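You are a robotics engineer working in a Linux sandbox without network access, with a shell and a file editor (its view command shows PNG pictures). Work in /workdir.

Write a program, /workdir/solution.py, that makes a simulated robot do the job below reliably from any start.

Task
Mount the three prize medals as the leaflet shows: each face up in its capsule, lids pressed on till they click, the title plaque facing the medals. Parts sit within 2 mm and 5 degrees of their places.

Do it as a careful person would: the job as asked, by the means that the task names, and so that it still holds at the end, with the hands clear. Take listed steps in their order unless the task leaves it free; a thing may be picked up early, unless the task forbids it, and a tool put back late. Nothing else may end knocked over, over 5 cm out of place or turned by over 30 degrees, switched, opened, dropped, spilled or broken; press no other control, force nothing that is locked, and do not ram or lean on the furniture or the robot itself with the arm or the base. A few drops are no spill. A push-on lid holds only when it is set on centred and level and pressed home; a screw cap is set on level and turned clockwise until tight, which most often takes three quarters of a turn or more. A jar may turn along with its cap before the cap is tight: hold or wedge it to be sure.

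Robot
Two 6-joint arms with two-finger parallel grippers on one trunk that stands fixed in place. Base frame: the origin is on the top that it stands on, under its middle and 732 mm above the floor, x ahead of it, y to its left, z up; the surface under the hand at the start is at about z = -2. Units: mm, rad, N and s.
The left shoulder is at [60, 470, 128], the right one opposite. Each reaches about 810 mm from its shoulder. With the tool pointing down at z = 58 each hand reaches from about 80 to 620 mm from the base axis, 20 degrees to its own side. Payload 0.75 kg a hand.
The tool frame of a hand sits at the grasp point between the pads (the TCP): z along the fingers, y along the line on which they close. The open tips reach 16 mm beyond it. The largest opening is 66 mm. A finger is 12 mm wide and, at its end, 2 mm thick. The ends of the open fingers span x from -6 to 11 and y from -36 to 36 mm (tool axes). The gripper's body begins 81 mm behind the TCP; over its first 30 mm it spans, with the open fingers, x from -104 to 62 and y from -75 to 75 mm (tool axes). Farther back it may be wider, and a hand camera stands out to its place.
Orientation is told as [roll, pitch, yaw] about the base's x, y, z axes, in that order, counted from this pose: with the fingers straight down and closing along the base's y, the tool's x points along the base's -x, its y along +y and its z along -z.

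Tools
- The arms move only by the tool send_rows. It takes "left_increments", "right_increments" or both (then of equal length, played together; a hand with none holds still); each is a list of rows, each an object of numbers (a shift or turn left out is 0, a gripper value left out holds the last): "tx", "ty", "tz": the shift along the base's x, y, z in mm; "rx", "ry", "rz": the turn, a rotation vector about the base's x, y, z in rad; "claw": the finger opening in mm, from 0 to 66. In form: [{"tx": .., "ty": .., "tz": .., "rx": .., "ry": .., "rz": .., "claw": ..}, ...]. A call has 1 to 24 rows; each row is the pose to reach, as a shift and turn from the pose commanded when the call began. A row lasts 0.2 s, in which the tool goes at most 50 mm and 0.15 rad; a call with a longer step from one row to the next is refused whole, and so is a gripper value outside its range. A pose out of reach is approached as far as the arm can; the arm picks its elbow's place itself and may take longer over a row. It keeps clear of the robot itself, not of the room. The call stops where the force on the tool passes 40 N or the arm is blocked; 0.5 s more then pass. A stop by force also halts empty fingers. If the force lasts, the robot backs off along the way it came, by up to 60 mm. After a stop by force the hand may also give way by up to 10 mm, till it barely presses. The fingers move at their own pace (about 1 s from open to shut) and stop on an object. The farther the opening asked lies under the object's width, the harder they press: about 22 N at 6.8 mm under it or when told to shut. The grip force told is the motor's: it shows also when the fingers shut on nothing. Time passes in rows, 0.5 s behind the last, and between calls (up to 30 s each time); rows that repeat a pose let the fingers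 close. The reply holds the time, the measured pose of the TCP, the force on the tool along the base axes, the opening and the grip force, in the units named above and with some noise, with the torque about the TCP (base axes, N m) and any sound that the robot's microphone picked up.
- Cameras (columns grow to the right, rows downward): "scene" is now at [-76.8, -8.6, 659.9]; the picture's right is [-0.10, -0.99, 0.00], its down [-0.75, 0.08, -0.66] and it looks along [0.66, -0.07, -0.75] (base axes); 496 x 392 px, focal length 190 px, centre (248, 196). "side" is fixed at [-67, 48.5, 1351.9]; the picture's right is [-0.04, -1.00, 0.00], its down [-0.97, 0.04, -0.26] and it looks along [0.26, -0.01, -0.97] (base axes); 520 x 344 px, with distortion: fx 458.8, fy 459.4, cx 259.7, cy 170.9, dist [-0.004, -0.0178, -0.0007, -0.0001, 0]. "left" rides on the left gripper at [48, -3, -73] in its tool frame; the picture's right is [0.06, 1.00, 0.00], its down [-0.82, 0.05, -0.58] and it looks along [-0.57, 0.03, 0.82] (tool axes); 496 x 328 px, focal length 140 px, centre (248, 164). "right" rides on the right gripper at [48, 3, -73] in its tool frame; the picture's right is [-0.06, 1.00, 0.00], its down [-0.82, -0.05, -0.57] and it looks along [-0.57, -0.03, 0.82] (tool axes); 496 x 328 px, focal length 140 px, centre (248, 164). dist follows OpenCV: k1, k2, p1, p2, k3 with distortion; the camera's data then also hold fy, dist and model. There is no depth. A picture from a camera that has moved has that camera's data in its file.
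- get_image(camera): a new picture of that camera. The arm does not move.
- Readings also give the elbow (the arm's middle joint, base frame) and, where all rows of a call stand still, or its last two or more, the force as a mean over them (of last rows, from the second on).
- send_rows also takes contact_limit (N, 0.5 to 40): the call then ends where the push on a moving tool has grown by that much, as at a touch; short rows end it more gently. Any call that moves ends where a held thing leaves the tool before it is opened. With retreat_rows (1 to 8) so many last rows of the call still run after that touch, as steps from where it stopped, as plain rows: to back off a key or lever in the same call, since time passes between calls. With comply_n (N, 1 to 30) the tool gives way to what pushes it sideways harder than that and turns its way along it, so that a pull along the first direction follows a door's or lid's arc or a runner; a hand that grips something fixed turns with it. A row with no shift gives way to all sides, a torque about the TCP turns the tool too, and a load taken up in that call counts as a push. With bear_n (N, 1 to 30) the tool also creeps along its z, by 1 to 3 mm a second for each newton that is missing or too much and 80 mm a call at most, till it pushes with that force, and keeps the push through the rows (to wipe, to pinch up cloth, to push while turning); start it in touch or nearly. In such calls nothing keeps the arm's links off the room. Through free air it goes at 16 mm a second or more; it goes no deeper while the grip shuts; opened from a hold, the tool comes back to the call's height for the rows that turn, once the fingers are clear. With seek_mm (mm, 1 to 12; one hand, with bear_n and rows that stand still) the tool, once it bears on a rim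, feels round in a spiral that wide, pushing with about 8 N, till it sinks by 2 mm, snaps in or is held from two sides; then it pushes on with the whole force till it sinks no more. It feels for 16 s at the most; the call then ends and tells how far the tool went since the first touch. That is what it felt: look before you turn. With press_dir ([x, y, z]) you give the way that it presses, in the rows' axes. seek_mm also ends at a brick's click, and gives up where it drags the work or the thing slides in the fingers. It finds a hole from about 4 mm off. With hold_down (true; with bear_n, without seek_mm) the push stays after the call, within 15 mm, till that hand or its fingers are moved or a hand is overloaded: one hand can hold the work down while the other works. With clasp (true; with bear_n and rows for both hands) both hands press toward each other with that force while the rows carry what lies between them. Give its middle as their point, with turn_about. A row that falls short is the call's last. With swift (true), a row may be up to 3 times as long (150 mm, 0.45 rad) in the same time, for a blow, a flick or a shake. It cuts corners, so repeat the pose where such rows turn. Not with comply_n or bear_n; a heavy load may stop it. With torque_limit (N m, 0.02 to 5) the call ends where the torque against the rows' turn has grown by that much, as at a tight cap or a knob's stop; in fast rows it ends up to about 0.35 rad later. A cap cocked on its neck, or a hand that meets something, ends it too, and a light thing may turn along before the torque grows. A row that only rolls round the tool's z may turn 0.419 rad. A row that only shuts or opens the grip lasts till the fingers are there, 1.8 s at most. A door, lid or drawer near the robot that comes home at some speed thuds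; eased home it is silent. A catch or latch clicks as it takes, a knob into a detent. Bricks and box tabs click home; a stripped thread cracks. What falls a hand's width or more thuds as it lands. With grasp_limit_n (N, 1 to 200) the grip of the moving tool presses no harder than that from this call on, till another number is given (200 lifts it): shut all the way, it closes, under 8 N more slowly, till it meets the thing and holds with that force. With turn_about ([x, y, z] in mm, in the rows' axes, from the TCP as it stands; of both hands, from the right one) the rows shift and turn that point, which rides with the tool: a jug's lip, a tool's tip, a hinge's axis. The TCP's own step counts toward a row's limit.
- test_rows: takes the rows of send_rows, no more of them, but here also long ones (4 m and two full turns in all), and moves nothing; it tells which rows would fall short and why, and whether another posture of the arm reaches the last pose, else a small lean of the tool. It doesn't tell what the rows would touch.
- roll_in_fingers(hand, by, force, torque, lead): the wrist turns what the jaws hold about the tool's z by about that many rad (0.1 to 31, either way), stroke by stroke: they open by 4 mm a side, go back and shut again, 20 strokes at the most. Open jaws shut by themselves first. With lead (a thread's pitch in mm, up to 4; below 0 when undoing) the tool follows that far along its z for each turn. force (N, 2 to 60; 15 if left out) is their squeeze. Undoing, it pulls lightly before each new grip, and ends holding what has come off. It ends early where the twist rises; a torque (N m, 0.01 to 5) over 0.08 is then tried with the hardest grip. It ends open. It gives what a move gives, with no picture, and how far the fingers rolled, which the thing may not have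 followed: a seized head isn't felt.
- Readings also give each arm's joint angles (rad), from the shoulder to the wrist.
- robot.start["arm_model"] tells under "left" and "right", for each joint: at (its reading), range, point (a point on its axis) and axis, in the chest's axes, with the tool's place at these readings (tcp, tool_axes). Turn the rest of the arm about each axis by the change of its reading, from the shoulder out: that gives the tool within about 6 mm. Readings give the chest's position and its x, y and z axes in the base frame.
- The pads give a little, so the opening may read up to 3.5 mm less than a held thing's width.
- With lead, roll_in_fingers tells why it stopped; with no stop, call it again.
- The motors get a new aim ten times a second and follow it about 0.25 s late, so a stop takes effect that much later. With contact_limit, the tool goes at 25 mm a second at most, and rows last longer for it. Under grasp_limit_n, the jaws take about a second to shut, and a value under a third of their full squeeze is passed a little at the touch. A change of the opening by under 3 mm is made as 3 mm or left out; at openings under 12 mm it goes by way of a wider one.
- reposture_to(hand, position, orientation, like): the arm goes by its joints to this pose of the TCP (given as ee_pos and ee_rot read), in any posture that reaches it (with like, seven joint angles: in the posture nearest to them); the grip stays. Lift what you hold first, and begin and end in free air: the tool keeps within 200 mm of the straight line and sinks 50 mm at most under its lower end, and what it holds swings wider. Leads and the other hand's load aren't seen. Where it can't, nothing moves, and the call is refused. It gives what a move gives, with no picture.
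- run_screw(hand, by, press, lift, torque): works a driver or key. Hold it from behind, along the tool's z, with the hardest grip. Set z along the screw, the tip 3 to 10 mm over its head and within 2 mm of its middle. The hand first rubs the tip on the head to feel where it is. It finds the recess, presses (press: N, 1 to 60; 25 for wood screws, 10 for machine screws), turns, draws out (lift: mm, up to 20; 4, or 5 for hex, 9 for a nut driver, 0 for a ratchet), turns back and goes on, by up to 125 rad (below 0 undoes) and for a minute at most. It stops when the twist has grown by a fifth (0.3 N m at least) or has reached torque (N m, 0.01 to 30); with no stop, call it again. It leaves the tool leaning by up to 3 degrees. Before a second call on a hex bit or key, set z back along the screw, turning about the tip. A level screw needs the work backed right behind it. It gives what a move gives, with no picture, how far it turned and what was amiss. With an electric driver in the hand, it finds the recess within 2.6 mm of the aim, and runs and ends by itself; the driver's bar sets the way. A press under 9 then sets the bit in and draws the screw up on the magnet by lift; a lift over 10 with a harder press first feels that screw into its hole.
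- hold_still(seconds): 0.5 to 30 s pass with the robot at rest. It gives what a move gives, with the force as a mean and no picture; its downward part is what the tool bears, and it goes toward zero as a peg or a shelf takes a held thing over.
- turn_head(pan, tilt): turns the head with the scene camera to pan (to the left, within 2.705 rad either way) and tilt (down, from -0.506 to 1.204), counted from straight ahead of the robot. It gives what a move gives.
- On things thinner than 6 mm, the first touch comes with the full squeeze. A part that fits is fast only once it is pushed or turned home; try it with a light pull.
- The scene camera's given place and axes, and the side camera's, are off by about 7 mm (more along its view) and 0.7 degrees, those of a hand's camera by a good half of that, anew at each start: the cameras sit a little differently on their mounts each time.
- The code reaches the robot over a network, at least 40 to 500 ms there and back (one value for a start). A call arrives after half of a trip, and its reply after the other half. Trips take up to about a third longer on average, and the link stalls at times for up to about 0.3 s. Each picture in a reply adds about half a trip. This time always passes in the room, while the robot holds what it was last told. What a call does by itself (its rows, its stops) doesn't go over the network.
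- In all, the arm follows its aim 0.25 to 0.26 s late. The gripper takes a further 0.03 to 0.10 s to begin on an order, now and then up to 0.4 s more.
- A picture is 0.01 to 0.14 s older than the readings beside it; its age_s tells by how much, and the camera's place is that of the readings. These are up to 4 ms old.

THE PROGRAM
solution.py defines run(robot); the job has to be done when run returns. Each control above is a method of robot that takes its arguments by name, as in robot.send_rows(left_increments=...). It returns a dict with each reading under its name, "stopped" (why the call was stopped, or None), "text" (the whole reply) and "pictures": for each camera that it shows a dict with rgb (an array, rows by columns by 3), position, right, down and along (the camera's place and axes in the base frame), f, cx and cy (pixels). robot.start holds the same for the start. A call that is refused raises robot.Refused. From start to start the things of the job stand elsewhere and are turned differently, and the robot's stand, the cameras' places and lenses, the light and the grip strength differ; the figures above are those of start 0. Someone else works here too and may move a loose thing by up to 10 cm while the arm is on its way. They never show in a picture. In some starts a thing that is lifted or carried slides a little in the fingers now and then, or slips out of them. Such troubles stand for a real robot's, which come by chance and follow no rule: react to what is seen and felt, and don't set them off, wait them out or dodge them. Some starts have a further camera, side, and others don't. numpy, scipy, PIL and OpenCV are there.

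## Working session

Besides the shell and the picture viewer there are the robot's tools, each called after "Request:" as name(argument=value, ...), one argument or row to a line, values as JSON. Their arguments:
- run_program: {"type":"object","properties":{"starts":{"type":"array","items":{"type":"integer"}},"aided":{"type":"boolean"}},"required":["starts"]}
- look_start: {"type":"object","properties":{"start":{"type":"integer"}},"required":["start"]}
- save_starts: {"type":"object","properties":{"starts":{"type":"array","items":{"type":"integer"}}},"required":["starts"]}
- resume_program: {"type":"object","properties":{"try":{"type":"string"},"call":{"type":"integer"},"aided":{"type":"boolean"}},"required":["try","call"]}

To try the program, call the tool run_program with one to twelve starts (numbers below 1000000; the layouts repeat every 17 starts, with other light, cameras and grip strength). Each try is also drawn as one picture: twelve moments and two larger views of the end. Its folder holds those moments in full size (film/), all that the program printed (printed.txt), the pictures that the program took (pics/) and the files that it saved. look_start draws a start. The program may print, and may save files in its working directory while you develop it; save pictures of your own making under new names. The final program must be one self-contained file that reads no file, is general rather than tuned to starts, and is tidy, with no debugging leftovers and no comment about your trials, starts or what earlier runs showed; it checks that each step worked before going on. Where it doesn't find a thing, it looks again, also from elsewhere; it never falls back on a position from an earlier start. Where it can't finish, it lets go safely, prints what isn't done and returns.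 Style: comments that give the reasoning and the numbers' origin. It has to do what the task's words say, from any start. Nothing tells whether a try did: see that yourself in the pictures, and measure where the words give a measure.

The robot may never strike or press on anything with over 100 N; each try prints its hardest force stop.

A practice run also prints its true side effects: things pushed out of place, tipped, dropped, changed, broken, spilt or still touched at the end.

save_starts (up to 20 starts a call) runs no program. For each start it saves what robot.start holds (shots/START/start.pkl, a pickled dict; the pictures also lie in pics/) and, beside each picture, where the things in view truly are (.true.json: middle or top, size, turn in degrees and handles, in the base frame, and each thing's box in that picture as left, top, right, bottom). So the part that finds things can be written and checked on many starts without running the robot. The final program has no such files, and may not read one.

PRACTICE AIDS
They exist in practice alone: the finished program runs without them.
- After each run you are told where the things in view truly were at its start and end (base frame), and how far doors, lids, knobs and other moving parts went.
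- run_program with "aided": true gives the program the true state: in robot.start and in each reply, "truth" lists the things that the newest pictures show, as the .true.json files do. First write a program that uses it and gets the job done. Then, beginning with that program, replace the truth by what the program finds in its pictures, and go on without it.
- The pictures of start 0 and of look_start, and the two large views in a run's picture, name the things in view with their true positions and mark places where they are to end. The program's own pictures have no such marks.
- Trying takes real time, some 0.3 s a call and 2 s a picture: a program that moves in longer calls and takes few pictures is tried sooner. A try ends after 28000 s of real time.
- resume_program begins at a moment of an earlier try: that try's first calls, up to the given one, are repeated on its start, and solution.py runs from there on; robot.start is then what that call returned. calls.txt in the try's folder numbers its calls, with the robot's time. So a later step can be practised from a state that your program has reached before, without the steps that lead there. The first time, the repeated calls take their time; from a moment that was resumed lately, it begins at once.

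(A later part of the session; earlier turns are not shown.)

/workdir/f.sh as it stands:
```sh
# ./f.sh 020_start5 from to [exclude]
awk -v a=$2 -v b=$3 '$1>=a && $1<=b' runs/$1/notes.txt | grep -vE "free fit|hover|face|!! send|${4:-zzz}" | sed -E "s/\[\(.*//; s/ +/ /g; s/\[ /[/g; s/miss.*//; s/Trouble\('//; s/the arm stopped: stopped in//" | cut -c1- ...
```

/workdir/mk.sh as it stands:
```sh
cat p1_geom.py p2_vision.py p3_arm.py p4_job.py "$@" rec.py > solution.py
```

```bash
cd /workdir; sed -n 248,522p p4_job.py
```

```text
    def seat(self, part):
        """Where a part belongs, and the height at which it enters there."""
        if part.kind == "plaque":
            return np.r_[SLOT, FLOOR_Z], SLOT_Z
        if part.kind in ("cup", "capsule"):
            return np.r_[SOCKETS[part.size], FLOOR_Z], FELT_Z
        cup = self.of_kind("cup", part)
        return np.r_[cup.pose[:2, 3], FLOOR_Z + FOAM], FLOOR_Z + cup.height

    def entry(self, part, yaw, spin):
        """The part's pose as it meets its seat, and the way to slide it then.

        The parts have only 0.6 mm to spare all round, less than the arm's scatter. So
        the edge nearest the robot goes in first, well clear of the wall, and is slid
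        to the wall before the rest follows. A lid's edge is outside its cup's wall.
        """
        seat, mouth = self.seat(part)
        ahead = turn((spin + yaw) * UP)[:, 0]
        clear = ahead * self.CLEAR[part.kind]
        rotation = turn(np.cross(ahead, UP) * self.SLANT[part.kind] / part.radius) @ turn(spin * UP)
        return pose(rotation, np.r_[seat[:2], mouth + self.SLANT[part.kind]] + clear), -2 * clear

    def best_entry(self, arm, part, grasp, yaw):
        """The least effort of setting a part into its seat, with the yaw and spin for that entry.

        Medals and plaque keep their turn. The plaque may go in with either end first.
        """
        facing = arm.bearing(self.seat(part)[0]) - yaw
        ways = {"medal": [(yaw, 0.0)], "plaque": [(yaw, 0.0), (yaw + np.pi, 0.0)]}.get(
            part.kind, [(yaw, facing + spin) for spin in (0, -0.5, 0.5)])
        ignored = [other for other in self.parts if other.size == part.size]
        tools = [shifted(self.entry(part, *way)[0], -5 * UP) @ grasp for way in ways]
        return min((self.effort(arm, tool, part.width + 6, ignored), *way) for tool, way in zip(tools, ways))

    def best_sweep(self, arm, part):
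        """The least effort of drawing a disc over the board's near edge, with the tool's first and last pose."""
        options = [(np.inf, None, None)]
        # With the tips this high and the disc leaning by 60 degrees, it reaches half way down the board's side.
        height = 0.87 * part.radius + 0.5 * part.height - 0.7 * self.OVERLAP[part.kind] + TABLE_Z / 2
        for y in range(-270, 271, 20):
            places = [np.array([BOARD[0] + x, y, 0]) for x in (-part.radius - 5, part.radius + 15)]
            if all(self.free(place, part) for place in places):
                tools = [hand(place + height * UP, 0, self.FLIP_LEANS[1]) for place in places]
                effort = max(self.effort(arm, tool, part.width + 6, [part]) for tool in tools)
                options.append((effort + abs(y) / 200, *tools))
        return min(options, key=lambda option: option[0])

    def plan(self, part, failed):
        """Choose arm, yaw and lean of the grasp, unlike the failed ones, and whether it goes straight to the seat."""
        options = []
        detour = 7.0 if part.face_down else {"medal": 4.0, "plaque": np.inf}.get(part.kind, 1.0)
        if tilt(part.pose) < 0.05 and norm(part.pose[:2, 3] - (-128, 0)) < 110:
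            detour += 3  # it lies where both arms reach it already
        leans = (-0.25, 0.0, 0.12, 0.25, 0.37)
        if part.face_down or tilt(part.pose) > 0.2 or part.pose[0, 3] > 142:  # there leaflet and machines are near
            leans += (-0.5, 0.5, 0.6, 0.8, 1.0, 1.15)
        for arm in self.arms:
            bearing = arm.bearing(part.pose[:3, 3]) - heading(part.pose)
            yaws = bearing + np.arange(-7, 8) * 0.25 if isinstance(part, Disc) else [-arm.sign * np.pi / 2]
            for lean in leans:
                onward = None
                if part.face_down:
                    onward = self.best_sweep(arm, part)[0] if lean == self.FLIP_LEANS[0] else np.inf
                for yaw in yaws:
                    grasp = self.grasp(part, yaw, lean)
                    cost = self.opening(arm, part, grasp)[0]
                    if cost == np.inf:
                        continue
                    cost += sum(other is arm and norm(gap(tool, part.pose @ grasp)[3:]) < 0.3 for other, tool in failed)
                    if onward is None or part.kind == "medal" and not part.face_down:
                        onward = self.best_entry(arm, part, grasp, yaw)[0]
                    options += [(cost + onward + (lean / 0.45) ** 2, arm, yaw, lean, True),
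                                (cost + detour + 0.2 + (lean / 0.9) ** 2, arm, yaw, lean, False)]
        for cost, arm, yaw, lean, direct in sorted(options, key=lambda option: option[0]):
            if cost < 25 and arm.keeps_clear(part.pose @ self.grasp(part, yaw, lean)):
                note('PLAN', part.name, cost, arm.side, 'yaw', (yaw + heading(part.pose)) * 57.3, 'lean', lean, 'direct', direct)  #D
                return arm, yaw, lean, direct
        if part.misses(part.pose):
            raise Hopeless("neither hand can take it")
        part.lose()
        raise Trouble("where no hand gets to, it may be a chance match")

    # ---- Handling ----

    def call(self, arm):
        """Only one arm is over the board at a time."""
        for other in self.arms:
            if other is not arm:
                other.park()

    def pick(self, arm, part, yaw, lean):
        grasp, planned = self.grasp(part, yaw, lean), part.pose
        self.call(arm)
        arm.rise(self.TRAVEL_Z)
        target = part.pose @ grasp
        arm.move(shifted(target, (self.TRAVEL_Z - apply(target, TIPS)[2]) * UP), claw=66)
        first = self.look(arm)
        self.measure(part, [first], 4, (8, 4, 2, 2))
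        over = self.OVERLAP[part.kind] + 4  # the tips are 4 mm over the part here
        arm.move(shifted(part.pose @ grasp, (over + 8) * UP), claw=self.opening(arm, part, grasp)[1], speed=22)
        arm.trim[:] = 0
        arm.settle(shifted(part.pose @ grasp, over * UP), 8, 1.0)
        grazing = lean > 0.7  # the closest view tells most, unless the hand leans so far that it shows the part edge on
        self.measure(part, [first] * grazing + [self.look(arm)], 2, (6, 4, 2, 2))
        change = gap(planned, part.pose)
        if norm(change[:3]) > 12 or norm(change[3:]) > 0.25:
            raise Trouble("it lies otherwise than planned")
        depth = 0.6 if part.kind == "medal" else 1.2
        for attempt in range(8):
            arm.settle(part.pose @ grasp, over + 4, 0.6)
            view = self.screened(self.look(arm), part)
            fit = part.fit([view], part.pose, (1.5, 1.5, 0.3, 0.005, 0.005, part.LOOSE[3] / 3), (3, 2, 2))
            if not grazing:
                if fit.share < 0.4:
                    raise Trouble("it does not show between the fingers")
                part.pose = fit.pose
            error = apply(inv(part.pose) @ view.tool, TIPS) - apply(grasp, TIPS)
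            note('  pre', fit.x[:3], fit.share, 'err', error, 'miss', arm.miss * 1e3, 'trim', arm.trim * 1e3)  #D
            keep('pre', view, rim(part, part.pose, view))  #D
            if error[2] > 1 and arm.force[2] > 6.5:  # friction alone reads up to 4 N after a descent
                raise Trouble("a finger lands on something")
            slack = 1 + attempt / 6
            if abs(error[2]) < depth * slack and norm(error[:2]) < 1.5 * slack:
                break
        else:
            raise Trouble("the hand does not come to rest round it")
        arm.part, arm.held, arm.grip_yaw, part.handled = part, inv(grasp), yaw, True
        arm.grip(0, 200 if part.kind in ("medal", "plaque") else self.GRIP)
        note('  grip', arm.width, 'jump', gap(view.tool, arm.tool())[:3])  #D
        free = gap(arm.held, inv(arm.tool()) @ part.pose) * (1, 0, 1, 0, 1, 0)  # the pads set the other three
        arm.held = pose(turn(free[3:]) @ arm.held[:3, :3], arm.held[:3, 3] + free[:3])
        self.check_hold(arm)
        arm.move(shifted(arm.tool(), 25 * UP), speed=12)
        self.measure_held(arm)

    def carry(self, arm, target, over=14, speed=24):
        """To so many mm over the target, and no higher on the way than needed: a part that slips falls less far."""
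        part, start = arm.part, arm.tool()
        hulls = [part.hull(tool @ arm.held) for tool in (start, target)]
        sweep = np.vstack([hulls[0] + (hulls[1] - hulls[0]) * share for share in np.linspace(0, 1, 60)])
        height = self.relief(sweep, [part]).max() + min(over, 12)
        lifts = [max(height - hull[:, 2].min(), least) for hull, least in zip(hulls, (0, over))]
        arm.move(shifted(start, lifts[0] * UP), shifted(target, lifts[1] * UP), shifted(target, over * UP), speed=speed)
        self.measure_held(arm)

    def skim(self, arm):
        """Take the plaque behind its slot, close over the bare board between stand and pegs.

        Lying flat it cannot be set up again. So it goes end first, and sideways only at
        under 50 mm/s, at which it would not topple over its 4 mm foot if it were dropped.
        """
        lane = (STAND[1] + PEGS[0][0] - PEG_RADIUS) / 2
        for y, speed in ((arm.part.pose[1, 3], 8), (0, 24)):
            if self.free(np.array([lane, y, 0]), arm.part):
                self.carry(arm, level((lane, y, 0)) @ inv(arm.held), 6, speed)

    def release(self, arm):
        """Open with the weight off the tips and leave straight up. The plaque tips easily, so it gets more room."""
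        arm.grip(np.clip(arm.part.width + 6, 20, 66), ease=0.5)
        arm.part = None
        self.touched()
        arm.move(shifted(arm.tool(), 14 * UP), speed=8)
        arm.move(shifted(arm.tool(), max(self.TRAVEL_Z - apply(arm.tool(), TIPS)[2], 15) * UP), claw=66)

    def put_down(self, arm):
        """Lay the part before the board, where both arms reach it. Metal shows only on the board, so it goes there."""
        part = arm.part
        other = self.arms[arm is self.arms[0]]
        axis = arm.held[:3, 2]
        lean = np.clip(np.arctan2(-axis[0], -axis[2]), -0.25, 0.45)
        options, metal = [], part.kind in ("medal", "plaque")
        places = [(-128, y, TABLE_Z) for y in range(-100, 101, 25)]
        places += [(x, y, 0) for x in range(-20, 131, 30) for y in range(-255, 256, 30) if metal]
        for place in np.array(places):
            if not self.free(place, part):
                continue
            yaw = -arm.sign * np.pi / 2 if part.kind == "plaque" else arm.bearing(place)  # the text keeps its way
            tool = hand(place + UP * part.height, yaw, lean)
            onward = self.effort(other, hand(place + UP * part.height, other.bearing(place), 0.1), 66, [part])
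            cost = self.effort(arm, tool, 66, [part]) + min(onward, 5) + abs(place[1]) / 1000
            options.append((cost + 10 * (metal and place[2] < 0), tool, place[2]))
        if not options:
            raise Trouble("there is no room to put it down")
        _, target, floor = min(options, key=lambda option: option[0])

        def clearance(tool):
            return part.hull(tool @ arm.held)[:, 2].min() - floor

        self.carry(arm, shifted(target, -clearance(target) * UP))
        arm.move(shifted(target, (4 - clearance(target)) * UP), speed=12)
        self.measure_held(arm)
        arm.sink(clearance(arm.tool()) + 1.5)
        placed = arm.tool() @ arm.held
        self.release(arm)
        part.pose = level(np.r_[placed[:2, 3], floor], heading(placed))
        self.measure(part, [self.look(arm)], 4, (8, 4, 2, 2))

    def turn_over(self, arm):
        """Turn the held disc by 60 degrees with the wrist, and by the rest between the pads.

        For that it is drawn onto the board so low that its lower edge catches on the board's side.
        """
        part = arm.part
        effort, start, end = self.best_sweep(arm, part)
        if effort > 10:
            raise Trouble("there is no room to turn it over")
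        self.carry(arm, start)
        arm.grip(0, 6)
        arm.move(start, speed=8)
        note('  flip', apply(arm.tool(), TIPS), arm.width, 'F', arm.force); keep('flip', self.look(arm)); note('  ', *versus(self, part))  #D
        arm.move(end, speed=5)
        note('  flip', apply(arm.tool(), TIPS), arm.width, 'F', arm.force); keep('flip', self.look(arm)); note('  ', *versus(self, part))  #D
        self.release(arm)
        part.pose, part.flips = None, part.flips + 1

    def hover(self, arm, goal, held, height, limits):
        """Bring a pose that rides on the hand to rest over the goal, so that sinking takes it there.

        limits are the errors in x, y, lean and yaw that will do. Returns the way left down.
        """
        arm.trim[:] = 0
        for attempt in range(9):
            line = arm.sink_line(goal[:3, 3])
            arm.settle(shifted(goal, -height * line) @ inv(held), 8, max(0.8 / (attempt + 1), 0.25))
            view = self.look(arm)
            error = gap(goal, view.tool @ held)
            left = error[2]
            error[:3] += line * left
            if arm.part: keep('hover', view, rim(arm.part, view.tool @ held, view)); note('  hover', error[:2], left, error[3:] * 57.3, *versus(self, arm.part, view.tool @ held), view.info)  #D
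            miss = norm(error[[0, 1, 3, 4, 5]] / np.repeat(limits, (1, 1, 2, 1)))
            if miss < 1 + attempt / 10 and abs(left - height) < 3:
                return left
        raise Trouble("the hand does not come to rest over the seat")

    def insert(self, arm):
        """Set the held part into its seat and let go of it."""
        part = arm.part
        seat, mouth = self.seat(part)
        # The plaque is measured beside the slot, which has its colour. Across the slot, no slant helps it.
        beside, limits = ((25, 0, 0), (0.4, 2.0, 0.04, 0.012)) if part.kind == "plaque" else (0, (0.8, 0.8, 0.06, 9))
        # What the pictures cannot tell is tried out: each new attempt aims a little to another side.
        for aside, back in ((0, 0), (0.6, 0), (-0.6, 0), (0, -0.4), (0, 0.4), (1.2, 0), (-1.2, 0)):
            _, yaw, spin = self.best_entry(arm, part, inv(arm.held), arm.grip_yaw)
            self.carry(arm, shifted(self.entry(part, yaw, spin)[0], beside) @ inv(arm.held))
            if part.askew:
                raise Trouble("it has to be set down and taken anew")
            _, yaw, spin = self.best_entry(arm, part, inv(arm.held), arm.grip_yaw)  # now that it is measured anew
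            goal, slide = self.entry(part, yaw, spin)
            arm.move(shifted(goal, 12 * UP) @ inv(arm.held), speed=15)
            aim = shifted(goal, aside * np.cross(UP, unit(slide)) + back * slide)
            left = self.hover(arm, aim, arm.held, 3, limits)
            if part.kind == "medal":  # it drops the last bit, for the tips must stay off the rim
                arm.sink(min(left + 4.5, arm.tips_z() - mouth - 0.4))
                arm.slide(slide)
                expected = mouth + 1.5
            else:
                arm.sink(left + self.SLANT[part.kind] + 0.5)
                note('  bite', (arm.tool() @ arm.held)[:3, 3] - goal[:3, 3], 'F', arm.force)  #D
                arm.slide(slide)
                note('  slid', (arm.tool() @ arm.held)[:3, 3] - goal[:3, 3], 'of', slide, 'F', arm.force)  #D
                arm.sink(mouth - seat[2] + 4)
                # With one edge caught a disc gets half way. The plaque is safe once one end is in the slot.
                expected = seat[2] + (0.8 if part.kind == "plaque" else 0.35) * (mouth - seat[2])
            self.check_hold(arm)
            view = self.look(arm)
            part.pose = view.tool @ arm.held
            note('  sunk', part.pose[:3, 3] - seat, 'tips', arm.tips_z(), 'F', arm.force, *versus(self, part)); keep('sunk', view, rim(part, part.pose, view))  #D
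            if part.pose[2, 3] < expected:
                self.release(arm)
                part.pose, part.fell = level(seat, spin), True
                return
            arm.move(shifted(arm.tool(), 12 * UP), speed=8)
        raise Trouble("it does not go into its seat")
```

```bash
cd /workdir; ./f.sh 045_start114 195 255 | cut -c1-140; ./f.sh 045_start114 335 392 | cut -c1-140;  ./f.sh 045_start150 335 392 | cut -c1-140
```

```text
199 FORTH
199 PLAN title plaque 1.00 left yaw -90.01 lean 0.12 direct True
201 measure 1.00 20 at [100.3 216.2 -0. ] t0.0 TRUE [100.6 215.6 -0.6] t0 y0 
204 measure 0.80 16 at [100.7 216.3 -0. ] t0.0 TRUE [100.6 215.6 -0.6] t0 y0 
206 pre [-0. -0. 0.] 0.70 err [-0.5 -0.4 -0.5] 
208 grip 3.10 jump [-0. -0.6 -0.1]
209 TROUBLE title plaque  row 5 (left hand): the held thing left the tool; the commanded pose is now the measured one')
217 found title plaque 0.29 0.95 at [99.1 216.9 0. ] t0.0 TRUE [99.5 216.5 -0.6] t0 y0
217 PLAN title plaque 2.00 left yaw -89.52 lean 0.12 direct True
219 measure 1.00 20 at [99. 217.3 -0. ] t0.0 TRUE [99.5 216.5 -0.6] t0 y0 
222 measure 0.85 17 at [99.5 217.3 -0. ] t0.0 TRUE [99.5 216.5 -0.6] t0 y0 
224 pre [-0. -0. 0.] 0.75 err [-1.2 0.9 -1.1] 
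226 grip 3.10 jump [-0. 0.3 -0.4]
228 held [5.7 0. 33.9] d [0.7 -0.1 -0. ] True at [98.5 219.2 23.3] t0.6 TRUE [98.4 217.6 23.4] t1 y1 
230 held [6. -0. 33.9] d [0.2 -0. -0. ] True at [77.7 219.8 4.4] t0.4 TRUE [77.3 217.8 4.4] t0 y0 
232 held [6. -0. 33.9] d [0. 0. -0.] True at [65.4 -2.9 46. ] t6.2 TRUE [65. -4.9 45.5] t6 y0 
238 bite [0.3 2.9 -5.9] F [-3.9 9.4 -1.6]
239 slid [0. 6.2 -6.6] of [-0. 8. -0.] F [-1.3 3.8 -0.9]
241 sunk [-0.2 2.1 3.5] tips 37.23 F [0.3 -0.3 4.1] at [38.6 2.1 19.5] t4.0 TRUE [38.4 0.5 18.4] t4 y0
251 touch -0.17 F [-2.1 -5.3 7.6] at [38.8 0. 16. ] t0.0 TRUE [38.5 0.6 15.4] t0 y0
252 CYCLE 1 True

336 measure 0.90 18 at [100.1 216.3 -0. ] t0.0 TRUE [99.6 215.6 -0.6] t0 y0 
338 pre [-0.1 -0. 0. ] 0.70 err [-0.3 0.9 -0.5] 
340 grip 3.10 jump [1. -0.4 0. ]
342 held [6.7 -0. 34.8] d [0.7 -0.1 0. ] True at [99.7 217. 22.5] t0.3 TRUE [99.6 216.6 22.4] t0 y0 
344 held [6.7 0. 34.8] d [0. -0. 0.] True at [75.7 218.4 4.4] t0.6 TRUE [75.3 217.7 4.4] t0 y0 
346 held [6.7 0. 34.8] d [0. 0. 0.] False at [63.8 -3. 47.8] t6.1 TRUE [62.8 -4. 43.5] t6 y0 
346 TROUBLE title plaque it has to be set down and taken anew')
348 held [6.7 0. 34.8] d [0. 0. 0.] False at [69.5 14. 16.1] t0.3 TRUE [68.6 13.1 11.4] t0 y0 
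350 held [7.7 0. 34.7] d [1. -0.1 -0. ] True at [69.2 16.6 4.5] t0.2 TRUE [68.4 15.3 0.4] t0 y0 
356 measure 1.00 20 at [70.2 14.7 -0. ] t0.1 TRUE [69.5 14.3 -0.6] t0 y0 
356 PLAN title plaque 0.09 right yaw 89.82 lean 0.00 direct True
359 measure 0.90 18 at [69.2 13. 0. ] t0.0 TRUE [69.5 14.3 -0.6] t0 y0 
362 measure 0.95 19 at [69.4 13.7 0. ] t0.0 TRUE [69.5 14.3 -0.6] t0 y0 
364 pre [0.2 0. 0. ] 1.00 err [-0. 0.8 1.5] 
366 pre [0.1 -0. 0. ] 0.85 err [-0.4 0.7 -0.8] 
368 grip 3.10 jump [-0. -0.8 -0.1]
370 held [3.2 -0. 34.6] d [0.2 0. -0. ] True at [68.3 11.8 21.4] t0.5 TRUE [68.5 13.1 21.4] t1 y0 
372 held [3.5 -0. 34.6] d [0.2 0. 0. ] True at [62.7 -5.3 43. ] t6.6 TRUE [62.8 -4.2 42.5] t7 y1 
376 bite [-0. -0.4 -4.3] F [0.7 1.4 2.2]
377 slid [0.2 3.4 -7.6] of [0. 8. -0.] F [-0.5 -2.6 4.4]
379 sunk [-0.1 -3.4 -0. ] tips 34.13 F [-2. -6.9 10.5] at [38.7 -3.4 16. ] t7.1 TRUE [38.3 -1.3 15.5] t1 y0
390 touch -0.09 F [-0.3 -2.1 7.9] at [38.8 0. 16. ] t0.0 TRUE [38.5 0.6 15.4] t0 y0
391 CYCLE 3 True

341 bite [-2.2 0. -0.5] F [-2.7 5.9 3.1]
342 slid [-3.1 5.2 -1.8] of [-0. 8. -0.] F [-0.3 1.7 3.1]
344 sunk [-3.3 0.3 9.8] tips 45.97 F [-3. 4.1 9.6] at [35.5 0.3 25.8] t4.2 TRUE [34.2 1.7 25.4] t0 y1
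347 held [7.4 0. 36.2] d [0. 0. 0.] False at [64.4 -3.7 46. ] t6.1 TRUE [62.9 -1.4 45.5] t2 y1 
347 TROUBLE title plaque it has to be set down and taken anew')
349 held [6.7 0. 36.3] d [-0.7 0.1 0. ] True at [70. 14.7 14.7] t0.2 TRUE [68.9 17.2 14.4] t4 y1 
351 held [6.7 0. 36.3] d [0. 0. 0.] False at [69.7 14.7 2.7] t0.1 TRUE [67.8 17. 2.4] t4 y1 
357 measure 0.90 18 at [70.1 14.6 0. ] t0.0 TRUE [68.8 17.1 -0.6] t0 y1 
357 PLAN title plaque 0.09 right yaw 90.15 lean 0.00 direct True
360 measure 0.75 15 at [72.1 14.3 -0. ] t0.0 TRUE [68.8 17.1 -0.6] t0 y1 
363 measure 0.85 17 at [71.7 14.5 -0. ] t0.0 TRUE [68.8 17.1 -0.6] t0 y1 
365 pre [0. -0. -0.] 0.70 err [-0.4 1.4 0.7] 
367 grip 3.20 jump [-0.3 -0.2 -0. ]
369 held [4.3 0. 36.2] d [-0.2 0. -0. ] True at [71.3 13.5 21.5] t0.4 TRUE [68.9 16.1 21.4] t1 y0 
371 held [4.6 0. 36.2] d [0.2 -0. -0. ] True at [65.5 -4.7 41.1] t6.6 TRUE [62.9 -2.5 40.5] t7 y1 
375 bite [0.3 -1.6 -2.8] F [0.1 -1.9 1.2]
376 slid [0.4 2.5 -5.2] of [0. 8. -0.] F [-1.9 -7. 3.8]
378 sunk [1. -2.9 4.6] tips 40.63 F [-3.1 -11.8 13.8] at [39.8 -2.9 20.6] t6.9 TRUE [37.2 0.3 15.5] t0 y1
389 touch -0.32 F [-3. -5.7 5.8] at [38.8 0. 16. ] t0.0 TRUE [37.4 2.2 15.4] t0 y1
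390 CYCLE 3 True
```

```bash
cd /workdir; mkdir -p old/v15; cp p?_*.py old/v15/; ./mk.sh; tail -5 solution.py; df -h /workdir | tail -1; du -sh runs
```

```text
    try: _run(R)
    except Exception: note(traceback.format_exc()); print(traceback.format_exc()[-600:])
    note('END real', time.time() - t0, 'cpu', time.process_time())
    pickle.dump(dict(start=robot.start, calls=R.calls), open('log.pkl', 'wb'))
    for i in range(0, len(NOTES), 60): pickle.dump(NOTES[i:i + 60], open('views%02d.pkl' % (i // 60), 'wb'))
/dev/vda        252G   19G   63G  23% /
16G	runs
```

Request:
run_program(
  starts=[282,114,120,150,153,161,180,116,288,289,290,291],
  aided=true,
)

```text
start 282: the program ran to its end; ended at 710 s after 440 calls; force stops 0; side effects: none; picture: runs/046_start282/film.png
truly, at the start (base frame, mm): small capsule cup middle [249.0, 387.0, 22.0], turned 82.0 degrees; bronze prize medal middle [372.0, 84.0, 25.0], turned -88.0 degrees; large capsule cup middle [211.0, 243.0, 22.0], turned 112.0 degrees; gold prize medal middle [376.0, -6.0, 25.0], turned -88.0 degrees; medium capsule cup middle [322.0, 411.0, 15.0], turned -175.0 degrees; silver prize medal middle [369.0, 179.0, 25.0], turned -88.0 degrees; title plaque middle [387.0, 300.0, 29.0], turned -88.0 degrees; small capsule lid middle [367.0, -105.0, 18.0], turned -51.0 degrees; large capsule lid middle [242.0, -220.0, 18.0], turned -170.0 degrees; medium capsule lid middle [185.0, -103.0, 16.0], turned 69.0 degrees; numbering press knob middle [315.0, -493.0, 74.0], turned to -0.0 degrees (shut 0.0, open 18.0); numbering press middle [319.0, -493.0, 42.0], turned -88.0 degrees; sleeve heat sealer bar middle [568.0, 437.0, 96.0], turned to -0.0 degrees (shut 0.0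, open 24.0); postcard bundle middle [617.0, -497.0, 54.0], turned -107.0 degrees; postcard bundle middle [606.0, -487.0, 32.0], turned -81.0 degrees; postage printer print key middle [573.0, -273.0, 130.0], slid to -0.0 (shut 0.0, open 3.0)
truly, at the end (base frame, mm): small capsule cup middle [249.0, 156.0, 38.0], turned 47.0 degrees; bronze prize medal middle [248.0, 157.0, 43.0], turned -88.0 degrees; large capsule cup middle [252.0, 79.0, 38.0], turned 107.0 degrees; gold prize medal middle [252.0, 80.0, 43.0], turned -89.0 degrees; medium capsule cup middle [254.0, 1.0, 38.0], turned 92.0 degrees; silver prize medal middle [255.0, 2.0, 43.0], turned -86.0 degrees; title plaque middle [301.0, 81.0, 45.0], turned -88.0 degrees; small capsule lid middle [249.0, 156.0, 45.0], turned -1.0 degrees; large capsule lid middle [252.0, 79.0, 45.0], turned -155.0 degrees; medium capsule lid middle [254.0, 1.0, 45.0], turned -10.0 degrees; numbering press knob middle [315.0, -493.0, 74.0], turned to -0.0 degrees (shut 0.0, open 18.0); numbering press middle [319.0, -493.0, 42.0], turned -88.0 degrees; library seal press lever middle [249.0, 655.0, 132.0], turned to -0.0 degrees (shut 0.0, open 26.0); library seal press seal die middle [276.0, 656.0, 58.0], slid to -0.0 (shut 0.0, open 16.0); sleeve heat sealer bar middle [568.0, 437.0, 96.0], turned to -0.0 degrees (shut 0.0, open 24.0); library seal press middle [276.0, 656.0, 49.0], turned -88.0 degrees
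truly, parts that move: numbering press knob turns from 0 (shut) to 18 (open) degrees: -0 at the start, -0 to -0 on the way, -0 at the end; sleeve heat sealer bar turns from 0 (shut) to 24 (open) degrees: -0 at the start, -0 to -0 on the way, -0 at the end; postage printer print key slides from 0 (shut) to 3 (open) mm: -0 at the start, -0 to -0 on the way, -0 at the end; library seal press lever turns from 0 (shut) to 26 (open) degrees: -0 at the start, -0 to -0 on the way, -0 at the end; library seal press seal die slides from 0 (shut) to 16 (open) mm: -0 at the start, -0 to -0 on the way, -0 at the end; desk right top drawer slides from 0 (shut) to 360 (open) mm: 0 at the start, 0 to 0 on the way, 0 at the end
All three medals and the plaque are mounted.

start 114: the program ran to its end; ended at 794 s after 505 calls; force stops 0; side effects: none; picture: runs/046_start114/film.png
truly, at the start (base frame, mm): small capsule cup middle [180.0, 273.0, 8.0], turned 28.0 degrees; bronze prize medal middle [352.0, -71.0, 25.0], turned -95.0 degrees; large capsule cup middle [315.0, 251.0, 19.0], turned -45.0 degrees; gold prize medal middle [345.0, -160.0, 25.0], turned -95.0 degrees; medium capsule cup middle [327.0, 161.0, 22.0], turned -59.0 degrees; silver prize medal middle [360.0, 24.0, 25.0], turned -95.0 degrees; title plaque middle [393.0, 142.0, 29.0], turned -95.0 degrees; small capsule lid middle [324.0, -307.0, 18.0], turned 79.0 degrees; large capsule lid middle [144.0, -329.0, 18.0], turned -40.0 degrees; medium capsule lid middle [239.0, -227.0, 18.0], turned 80.0 degrees; medal stand middle [243.0, -61.0, 26.0], turned -95.0 degrees; medal board middle [287.0, -65.0, 11.0], turned -95.0 degrees; medal leaflet middle [563.0, -157.0, 132.0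], turned -95.0 degrees; library seal press lever middle [299.0, 511.0, 132.0], turned to -0.0 degrees (shut 0.0, open 26.0); sleeve heat sealer bar middle [590.0, 256.0, 96.0], turned to -0.0 degrees (shut 0.0, open 24.0); library seal press seal die middle [326.0, 509.0, 58.0], slid to -0.0 (shut 0.0, open 16.0)
truly, at the end (base frame, mm): small capsule cup middle [238.0, 15.0, 38.0], turned 18.0 degrees; bronze prize medal middle [238.0, 14.0, 43.0], turned -97.0 degrees; large capsule cup middle [232.0, -61.0, 38.0], turned -164.0 degrees; gold prize medal middle [233.0, -60.0, 43.0], turned -96.0 degrees; medium capsule cup middle [225.0, -138.0, 38.0], turned -127.0 degrees; silver prize medal middle [225.0, -139.0, 43.0], turned -95.0 degrees; title plaque middle [281.0, -64.0, 45.0], turned -95.0 degrees; small capsule lid middle [238.0, 15.0, 44.0], turned 116.0 degrees; large capsule lid middle [232.0, -61.0, 44.0], turned -34.0 degrees; medium capsule lid middle [225.0, -138.0, 44.0], turned 89.0 degrees; library seal press lever middle [299.0, 511.0, 132.0], turned to -0.0 degrees (shut 0.0, open 26.0); library seal press seal die middle [326.0, 509.0, 58.0], slid to -0.0 (shut 0.0, open 16.0); library seal press middle [326.0, 509.0, 49.0], turned -95.0 degrees; postage printer print key middle [507.0, -450.0, 129.0], slid to -0.0 (shut 0.0, open 3.0); numbering press knob middle [224.0, -637.0, 74.0], turned to -0.0 degrees (shut 0.0, open 18.0); postage printer middle [520.0, -451.0, 62.0], turned -95.0 degrees
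truly, parts that move: library seal press lever turns from 0 (shut) to 26 (open) degrees: -0 at the start, -0 to -0 on the way, -0 at the end; sleeve heat sealer bar turns from 0 (shut) to 24 (open) degrees: -0 at the start, -0 to -0 on the way, -0 at the end; library seal press seal die slides from 0 (shut) to 16 (open) mm: -0 at the start, -0 to -0 on the way, -0 at the end; coin counting bank zero key slides from 0 (shut) to 3 (open) mm: -0 at the start, -0 to -0 on the way, -0 at the end; postage printer print key slides from 0 (shut) to 3 (open) mm: -0 at the start, -0 to -0 on the way, -0 at the end; numbering press knob turns from 0 (shut) to 18 (open) degrees: -0 at the start, -0 to -0 on the way, -0 at the end; hole punch lever turns from 0 (shut) to 20 (open) degrees: -0 at the start, -0 to -0 on the way, -0 at the end; desk right top drawer slides from 0 (shut) to 360 (open) mm: 0 at the start, 0 to 0 on the way, 0 at the end
All three medals and the plaque are mounted.

start 120: the program ran to its end; ended at 709 s after 498 calls; force stops 0; side effects: none; picture: runs/046_start120/film.png
truly, at the start (base frame, mm): small capsule cup middle [173.0, 211.0, 6.0], turned -27.0 degrees; bronze prize medal middle [371.0, -68.0, 16.0], turned -92.0 degrees; large capsule cup middle [331.0, 191.0, 13.0], turned -10.0 degrees; gold prize medal middle [368.0, -158.0, 16.0], turned -92.0 degrees; medium capsule cup middle [253.0, 256.0, 9.0], turned -89.0 degrees; silver prize medal middle [374.0, 27.0, 16.0], turned -92.0 degrees; title plaque middle [401.0, 146.0, 21.0], turned -92.0 degrees; small capsule lid middle [332.0, -234.0, 9.0], turned 131.0 degrees; large capsule lid middle [204.0, -383.0, 6.0], turned 56.0 degrees; medium capsule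 lid middle [170.0, -241.0, 7.0], turned 43.0 degrees; postage printer print key middle [546.0, -439.0, 121.0], slid to -0.0 (shut 0.0, open 3.0); postage printer middle [558.0, -439.0, 53.0], turned -92.0 degrees; numbering press knob middle [273.0, -640.0, 66.0], turned to -0.0 degrees (shut 0.0, open 18.0); numbering press middle [277.0, -640.0, 34.0], turned -92.0 degrees; postcard bundle middle [574.0, -665.0, 46.0], turned -111.0 degrees; postcard bundle middle [564.0, -654.0, 24.0], turned -85.0 degrees
truly, at the end (base frame, mm): small capsule cup middle [253.0, 11.0, 29.0], turned 32.0 degrees; bronze prize medal middle [253.0, 10.0, 35.0], turned -91.0 degrees; large capsule cup middle [251.0, -65.0, 29.0], turned -20.0 degrees; gold prize medal middle [250.0, -65.0, 35.0], turned -91.0 degrees; medium capsule cup middle [248.0, -143.0, 29.0], turned -93.0 degrees; silver prize medal middle [248.0, -144.0, 35.0], turned -91.0 degrees; title plaque middle [300.0, -65.0, 37.0], turned -92.0 degrees; small capsule lid middle [253.0, 11.0, 36.0], turned 157.0 degrees; large capsule lid middle [251.0, -65.0, 36.0], turned 53.0 degrees; medium capsule lid middle [248.0, -143.0, 36.0], turned -38.0 degrees; library seal press lever middle [288.0, 510.0, 124.0], turned to -0.0 degrees (shut 0.0, open 26.0); library seal press seal die middle [315.0, 509.0, 50.0], slid to -0.0 (shut 0.0, open 16.0); library seal press middle [315.0, 509.0, 41.0], turned -92.0 degrees; numbering press knob middle [273.0, -640.0, 66.0], turned to -0.0 degrees (shut 0.0, open 18.0); postage printer print key middle [546.0, -439.0, 121.0], slid to -0.0 (shut 0.0, open 3.0); numbering press middle [277.0, -640.0, 34.0], turned -92.0 degrees
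truly, parts that move: postage printer print key slides from 0 (shut) to 3 (open) mm: -0 at the start, -0 to -0 on the way, -0 at the end; numbering press knob turns from 0 (shut) to 18 (open) degrees: -0 at the start, -0 to -0 on the way, -0 at the end; library seal press lever turns from 0 (shut) to 26 (open) degrees: -0 at the start, -0 to -0 on the way, -0 at the end; library seal press seal die slides from 0 (shut) to 16 (open) mm: -0 at the start, -0 to -0 on the way, -0 at the end; hole punch lever turns from 0 (shut) to 20 (open) degrees: -0 at the start, -0 to -0 on the way, -0 at the end; sleeve heat sealer bar turns from 0 (shut) to 24 (open) degrees: -0 at the start, -0 to -0 on the way, -0 at the end; coin counting bank zero key slides from 0 (shut) to 3 (open) mm: -0 at the start, -0 to -0 on the way, -0 at the end; desk right top drawer slides from 0 (shut) to 360 (open) mm: 0 at the start, 0 to 0 on the way, 0 at the end
All three medals and the plaque are mounted.

start 150: the program ran to its end; ended at 842 s after 501 calls; force stops 0; side effects: none; picture: runs/046_start150/film.png
truly, at the start (base frame, mm): small capsule cup middle [174.0, 216.0, 14.0], turned 161.0 degrees; bronze prize medal middle [347.0, -70.0, 24.0], turned -97.0 degrees; large capsule cup middle [263.0, 111.0, 21.0], turned 1.0 degrees; gold prize medal middle [336.0, -159.0, 24.0], turned -97.0 degrees; medium capsule cup middle [389.0, 230.0, 21.0], turned -109.0 degrees; silver prize medal middle [358.0, 24.0, 24.0], turned -97.0 degrees; title plaque middle [394.0, 141.0, 28.0], turned -97.0 degrees; small capsule lid middle [289.0, -238.0, 17.0], turned 53.0 degrees; large capsule lid middle [139.0, -255.0, 17.0], turned 18.0 degrees; medium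 capsule lid middle [279.0, -318.0, 17.0], turned -127.0 degrees; medal board middle [282.0, -62.0, 10.0], turned -97.0 degrees; medal stand middle [237.0, -57.0, 25.0], turned -97.0 degrees; medal leaflet middle [556.0, -102.0, 131.0], turned -94.0 degrees; sleeve heat sealer bar middle [594.0, 249.0, 94.0], turned to -0.0 degrees (shut 0.0, open 24.0); library seal press lever middle [313.0, 513.0, 131.0], turned to -0.0 degrees (shut 0.0, open 26.0); sleeve heat sealer middle [584.0, 250.0, 36.0], turned -97.0 degrees
truly, at the end (base frame, mm): small capsule cup middle [235.0, 19.0, 37.0], turned -144.0 degrees; bronze prize medal middle [236.0, 18.0, 42.0], turned -99.0 degrees; large capsule cup middle [227.0, -56.0, 37.0], turned -8.0 degrees; gold prize medal middle [227.0, -56.0, 42.0], turned -96.0 degrees; medium capsule cup middle [218.0, -134.0, 37.0], turned 174.0 degrees; silver prize medal middle [219.0, -134.0, 42.0], turned -98.0 degrees; title plaque middle [276.0, -61.0, 44.0], turned -97.0 degrees; small capsule lid middle [235.0, 19.0, 43.0], turned 79.0 degrees; large capsule lid middle [227.0, -56.0, 43.0], turned 13.0 degrees; medium capsule lid middle [218.0, -134.0, 43.0], turned -112.0 degrees; library seal press lever middle [313.0, 513.0, 131.0], turned to -0.0 degrees (shut 0.0, open 26.0); library seal press seal die middle [339.0, 510.0, 57.0], slid to -0.0 (shut 0.0, open 16.0); postage printer print key middle [489.0, -454.0, 128.0], slid to -0.0 (shut 0.0, open 3.0); library seal press middle [339.0, 510.0, 48.0], turned -97.0 degrees; numbering press knob middle [201.0, -632.0, 73.0], turned to -0.0 degrees (shut 0.0, open 18.0); postage printer middle [502.0, -455.0, 61.0], turned -97.0 degrees
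truly, parts that move: sleeve heat sealer bar turns from 0 (shut) to 24 (open) degrees: -0 at the start, -0 to -0 on the way, -0 at the end; library seal press lever turns from 0 (shut) to 26 (open) degrees: -0 at the start, -0 to -0 on the way, -0 at the end; library seal press seal die slides from 0 (shut) to 16 (open) mm: -0 at the start, -0 to -0 on the way, -0 at the end; postage printer print key slides from 0 (shut) to 3 (open) mm: -0 at the start, -0 to -0 on the way, -0 at the end; numbering press knob turns from 0 (shut) to 18 (open) degrees: -0 at the start, -0 to -0 on the way, -0 at the end; coin counting bank zero key slides from 0 (shut) to 3 (open) mm: -0 at the start, -0 to -0 on the way, -0 at the end; hole punch lever turns from 0 (shut) to 20 (open) degrees: -0 at the start, -0 to -0 on the way, -0 at the end; desk right top drawer slides from 0 (shut) to 360 (open) mm: 0 at the start, 0 to 0 on the way, 0 at the end
All three medals and the plaque are mounted.

start 153: the program ran to its end; ended at 626 s after 400 calls; force stops 0; side effects: none; picture: runs/046_start153/film.png
truly, at the start (base frame, mm): small capsule cup middle [248.0, 296.0, 20.0], turned -15.0 degrees; bronze prize medal middle [383.0, 2.0, 23.0], turned -96.0 degrees; large capsule cup middle [267.0, 190.0, 20.0], turned -96.0 degrees; gold prize medal middle [374.0, -87.0, 23.0], turned -96.0 degrees; medium capsule cup middle [316.0, 295.0, 20.0], turned -161.0 degrees; silver prize medal middle [393.0, 97.0, 23.0], turned -96.0 degrees; title plaque middle [428.0, 214.0, 28.0], turned -96.0 degrees; small capsule lid middle [381.0, -193.0, 16.0], turned 84.0 degrees; large capsule lid middle [161.0, -301.0, 10.0], turned -45.0 degrees; medium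 capsule lid middle [169.0, -154.0, 13.0], turned -169.0 degrees; medal stand middle [274.0, 13.0, 25.0], turned -96.0 degrees; medal board middle [319.0, 9.0, 10.0], turned -96.0 degrees; library seal press lever middle [342.0, 584.0, 130.0], turned to -0.0 degrees (shut 0.0, open 26.0); library seal press seal die middle [369.0, 582.0, 56.0], slid to -0.0 (shut 0.0, open 16.0); medal leaflet middle [584.0, -15.0, 130.0], turned -100.0 degrees; library seal press middle [369.0, 582.0, 48.0], turned -96.0 degrees
truly, at the end (base frame, mm): small capsule cup middle [271.0, 91.0, 36.0], turned -28.0 degrees; bronze prize medal middle [270.0, 91.0, 42.0], turned -95.0 degrees; large capsule cup middle [263.0, 15.0, 36.0], turned -108.0 degrees; gold prize medal middle [263.0, 15.0, 42.0], turned -93.0 degrees; medium capsule cup middle [255.0, -63.0, 36.0], turned 165.0 degrees; silver prize medal middle [255.0, -64.0, 42.0], turned -97.0 degrees; title plaque middle [312.0, 10.0, 44.0], turned -96.0 degrees; small capsule lid middle [271.0, 91.0, 43.0], turned 112.0 degrees; large capsule lid middle [263.0, 15.0, 43.0], turned -39.0 degrees; medium capsule lid middle [255.0, -63.0, 43.0], turned 124.0 degrees; library seal press lever middle [342.0, 584.0, 130.0], turned to -0.0 degrees (shut 0.0, open 26.0); numbering press knob middle [244.0, -562.0, 73.0], turned to -0.0 degrees (shut 0.0, open 18.0); library seal press seal die middle [369.0, 582.0, 56.0], slid to -0.0 (shut 0.0, open 16.0); numbering press middle [248.0, -562.0, 41.0], turned -96.0 degrees; postage printer print key middle [531.0, -380.0, 128.0], slid to -0.0 (shut 0.0, open 3.0); library seal press middle [369.0, 582.0, 48.0], turned -96.0 degrees
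truly, parts that move: library seal press lever turns from 0 (shut) to 26 (open) degrees: -0 at the start, -0 to -0 on the way, -0 at the end; library seal press seal die slides from 0 (shut) to 16 (open) mm: -0 at the start, -0 to -0 on the way, -0 at the end; numbering press knob turns from 0 (shut) to 18 (open) degrees: -0 at the start, -0 to -0 on the way, -0 at the end; postage printer print key slides from 0 (shut) to 3 (open) mm: -0 at the start, -0 to -0 on the way, -0 at the end; sleeve heat sealer bar turns from 0 (shut) to 24 (open) degrees: -0 at the start, -0 to -0 on the way, -0 at the end; coin counting bank zero key slides from 0 (shut) to 3 (open) mm: -0 at the start, -0 to -0 on the way, -0 at the end; desk right top drawer slides from 0 (shut) to 360 (open) mm: 0 at the start, 0 to 0 on the way, 0 at the end
All three medals and the plaque are mounted.

start 161: the program ran to its end; ended at 819 s after 513 calls; force stops 0; side effects: none; picture: runs/046_start161/film.png
truly, at the start (base frame, mm): small capsule cup middle [299.0, 266.0, 21.0], turned -138.0 degrees; bronze prize medal middle [396.0, -46.0, 24.0], turned -97.0 degrees; large capsule cup middle [384.0, 256.0, 21.0], turned 108.0 degrees; gold prize medal middle [385.0, -136.0, 24.0], turned -97.0 degrees; medium capsule cup middle [221.0, 254.0, 14.0], turned -160.0 degrees; silver prize medal middle [407.0, 48.0, 24.0], turned -97.0 degrees; title plaque middle [444.0, 164.0, 28.0], turned -97.0 degrees; small capsule lid middle [369.0, -269.0, 17.0], turned 97.0 degrees; large capsule lid middle [206.0, -357.0, 11.0], turned 15.0 degrees; medium capsule lid middle [254.0, -215.0, 17.0], turned -55.0 degrees; medal stand middle [287.0, -34.0, 25.0], turned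 -97.0 degrees; medal board middle [331.0, -39.0, 10.0], turned -97.0 degrees; medal leaflet middle [591.0, -79.0, 131.0], turned -92.0 degrees; library seal press lever middle [363.0, 536.0, 131.0], turned to -0.0 degrees (shut 0.0, open 26.0); library seal press seal die middle [390.0, 533.0, 57.0], slid to -0.0 (shut 0.0, open 16.0); library seal press middle [390.0, 533.0, 48.0], turned -97.0 degrees
truly, at the end (base frame, mm): small capsule cup middle [285.0, 44.0, 37.0], turned -160.0 degrees; bronze prize medal middle [285.0, 44.0, 42.0], turned -97.0 degrees; large capsule cup middle [276.0, -33.0, 37.0], turned 81.0 degrees; gold prize medal middle [275.0, -33.0, 42.0], turned -96.0 degrees; medium capsule cup middle [267.0, -111.0, 37.0], turned 129.0 degrees; silver prize medal middle [266.0, -111.0, 42.0], turned -98.0 degrees; title plaque middle [325.0, -37.0, 44.0], turned -97.0 degrees; small capsule lid middle [285.0, 44.0, 44.0], turned 129.0 degrees; large capsule lid middle [276.0, -33.0, 44.0], turned 73.0 degrees; medium capsule lid middle [267.0, -111.0, 44.0], turned -47.0 degrees; library seal press lever middle [363.0, 536.0, 131.0], turned to -0.0 degrees (shut 0.0, open 26.0); library seal press seal die middle [390.0, 533.0, 57.0], slid to -0.0 (shut 0.0, open 16.0); numbering press knob middle [249.0, -608.0, 73.0], turned to -0.0 degrees (shut 0.0, open 18.0); library seal press middle [390.0, 533.0, 48.0], turned -97.0 degrees; postage printer print key middle [538.0, -431.0, 129.0], slid to -0.0 (shut 0.0, open 3.0); numbering press middle [252.0, -609.0, 41.0], turned -97.0 degrees
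truly, parts that move: library seal press lever turns from 0 (shut) to 26 (open) degrees: -0 at the start, -0 to -0 on the way, -0 at the end; library seal press seal die slides from 0 (shut) to 16 (open) mm: -0 at the start, -0 to -0 on the way, -0 at the end; numbering press knob turns from 0 (shut) to 18 (open) degrees: -0 at the start, -0 to -0 on the way, -0 at the end; postage printer print key slides from 0 (shut) to 3 (open) mm: -0 at the start, -0 to -0 on the way, -0 at the end; sleeve heat sealer bar turns from 0 (shut) to 24 (open) degrees: -0 at the start, -0 to -0 on the way, -0 at the end; hole punch lever turns from 0 (shut) to 20 (open) degrees: -0 at the start, -0 to -0 on the way, -0 at the end; desk right top drawer slides from 0 (shut) to 360 (open) mm: 0 at the start, 0 to 0 on the way, 0 at the end
All three medals and the plaque are mounted.

start 180: the program ran to its end; ended at 737 s after 440 calls; force stops 0; side effects: none; picture: runs/046_start180/film.png
truly, at the start (base frame, mm): small capsule cup middle [249.0, 387.0, 22.0], turned 82.0 degrees; bronze prize medal middle [372.0, 84.0, 25.0], turned -88.0 degrees; large capsule cup middle [211.0, 243.0, 22.0], turned 112.0 degrees; gold prize medal middle [376.0, -6.0, 25.0], turned -88.0 degrees; medium capsule cup middle [322.0, 411.0, 15.0], turned -175.0 degrees; silver prize medal middle [369.0, 179.0, 25.0], turned -88.0 degrees; title plaque middle [387.0, 300.0, 29.0], turned -88.0 degrees; small capsule lid middle [367.0, -105.0, 18.0], turned -51.0 degrees; large capsule lid middle [242.0, -220.0, 18.0], turned -170.0 degrees; medium capsule lid middle [185.0, -103.0, 16.0], turned 69.0 degrees; numbering press knob middle [315.0, -493.0, 74.0], turned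 to -0.0 degrees (shut 0.0, open 18.0); numbering press middle [319.0, -493.0, 42.0], turned -88.0 degrees; postcard bundle middle [617.0, -497.0, 54.0], turned -107.0 degrees; postcard bundle middle [606.0, -487.0, 32.0], turned -81.0 degrees; postage printer print key middle [573.0, -273.0, 130.0], slid to -0.0 (shut 0.0, open 3.0); postcard bundle middle [611.0, -492.0, 10.0], turned -98.0 degrees
truly, at the end (base frame, mm): small capsule cup middle [249.0, 156.0, 38.0], turned 50.0 degrees; bronze prize medal middle [249.0, 157.0, 43.0], turned -89.0 degrees; large capsule cup middle [252.0, 80.0, 38.0], turned 104.0 degrees; gold prize medal middle [252.0, 81.0, 43.0], turned -87.0 degrees; medium capsule cup middle [255.0, 1.0, 38.0], turned 91.0 degrees; silver prize medal middle [254.0, 2.0, 43.0], turned -89.0 degrees; title plaque middle [301.0, 81.0, 45.0], turned -88.0 degrees; small capsule lid middle [249.0, 156.0, 45.0], turned 1.0 degrees; large capsule lid middle [252.0, 80.0, 45.0], turned -159.0 degrees; medium capsule lid middle [255.0, 1.0, 45.0], turned -10.0 degrees; numbering press knob middle [315.0, -493.0, 74.0], turned to -0.0 degrees (shut 0.0, open 18.0); numbering press middle [319.0, -493.0, 42.0], turned -88.0 degrees; library seal press lever middle [249.0, 655.0, 132.0], turned to -0.0 degrees (shut 0.0, open 26.0); library seal press seal die middle [276.0, 656.0, 58.0], slid to -0.0 (shut 0.0, open 16.0); sleeve heat sealer bar middle [568.0, 437.0, 96.0], turned to -0.0 degrees (shut 0.0, open 24.0); library seal press middle [276.0, 656.0, 49.0], turned -88.0 degrees
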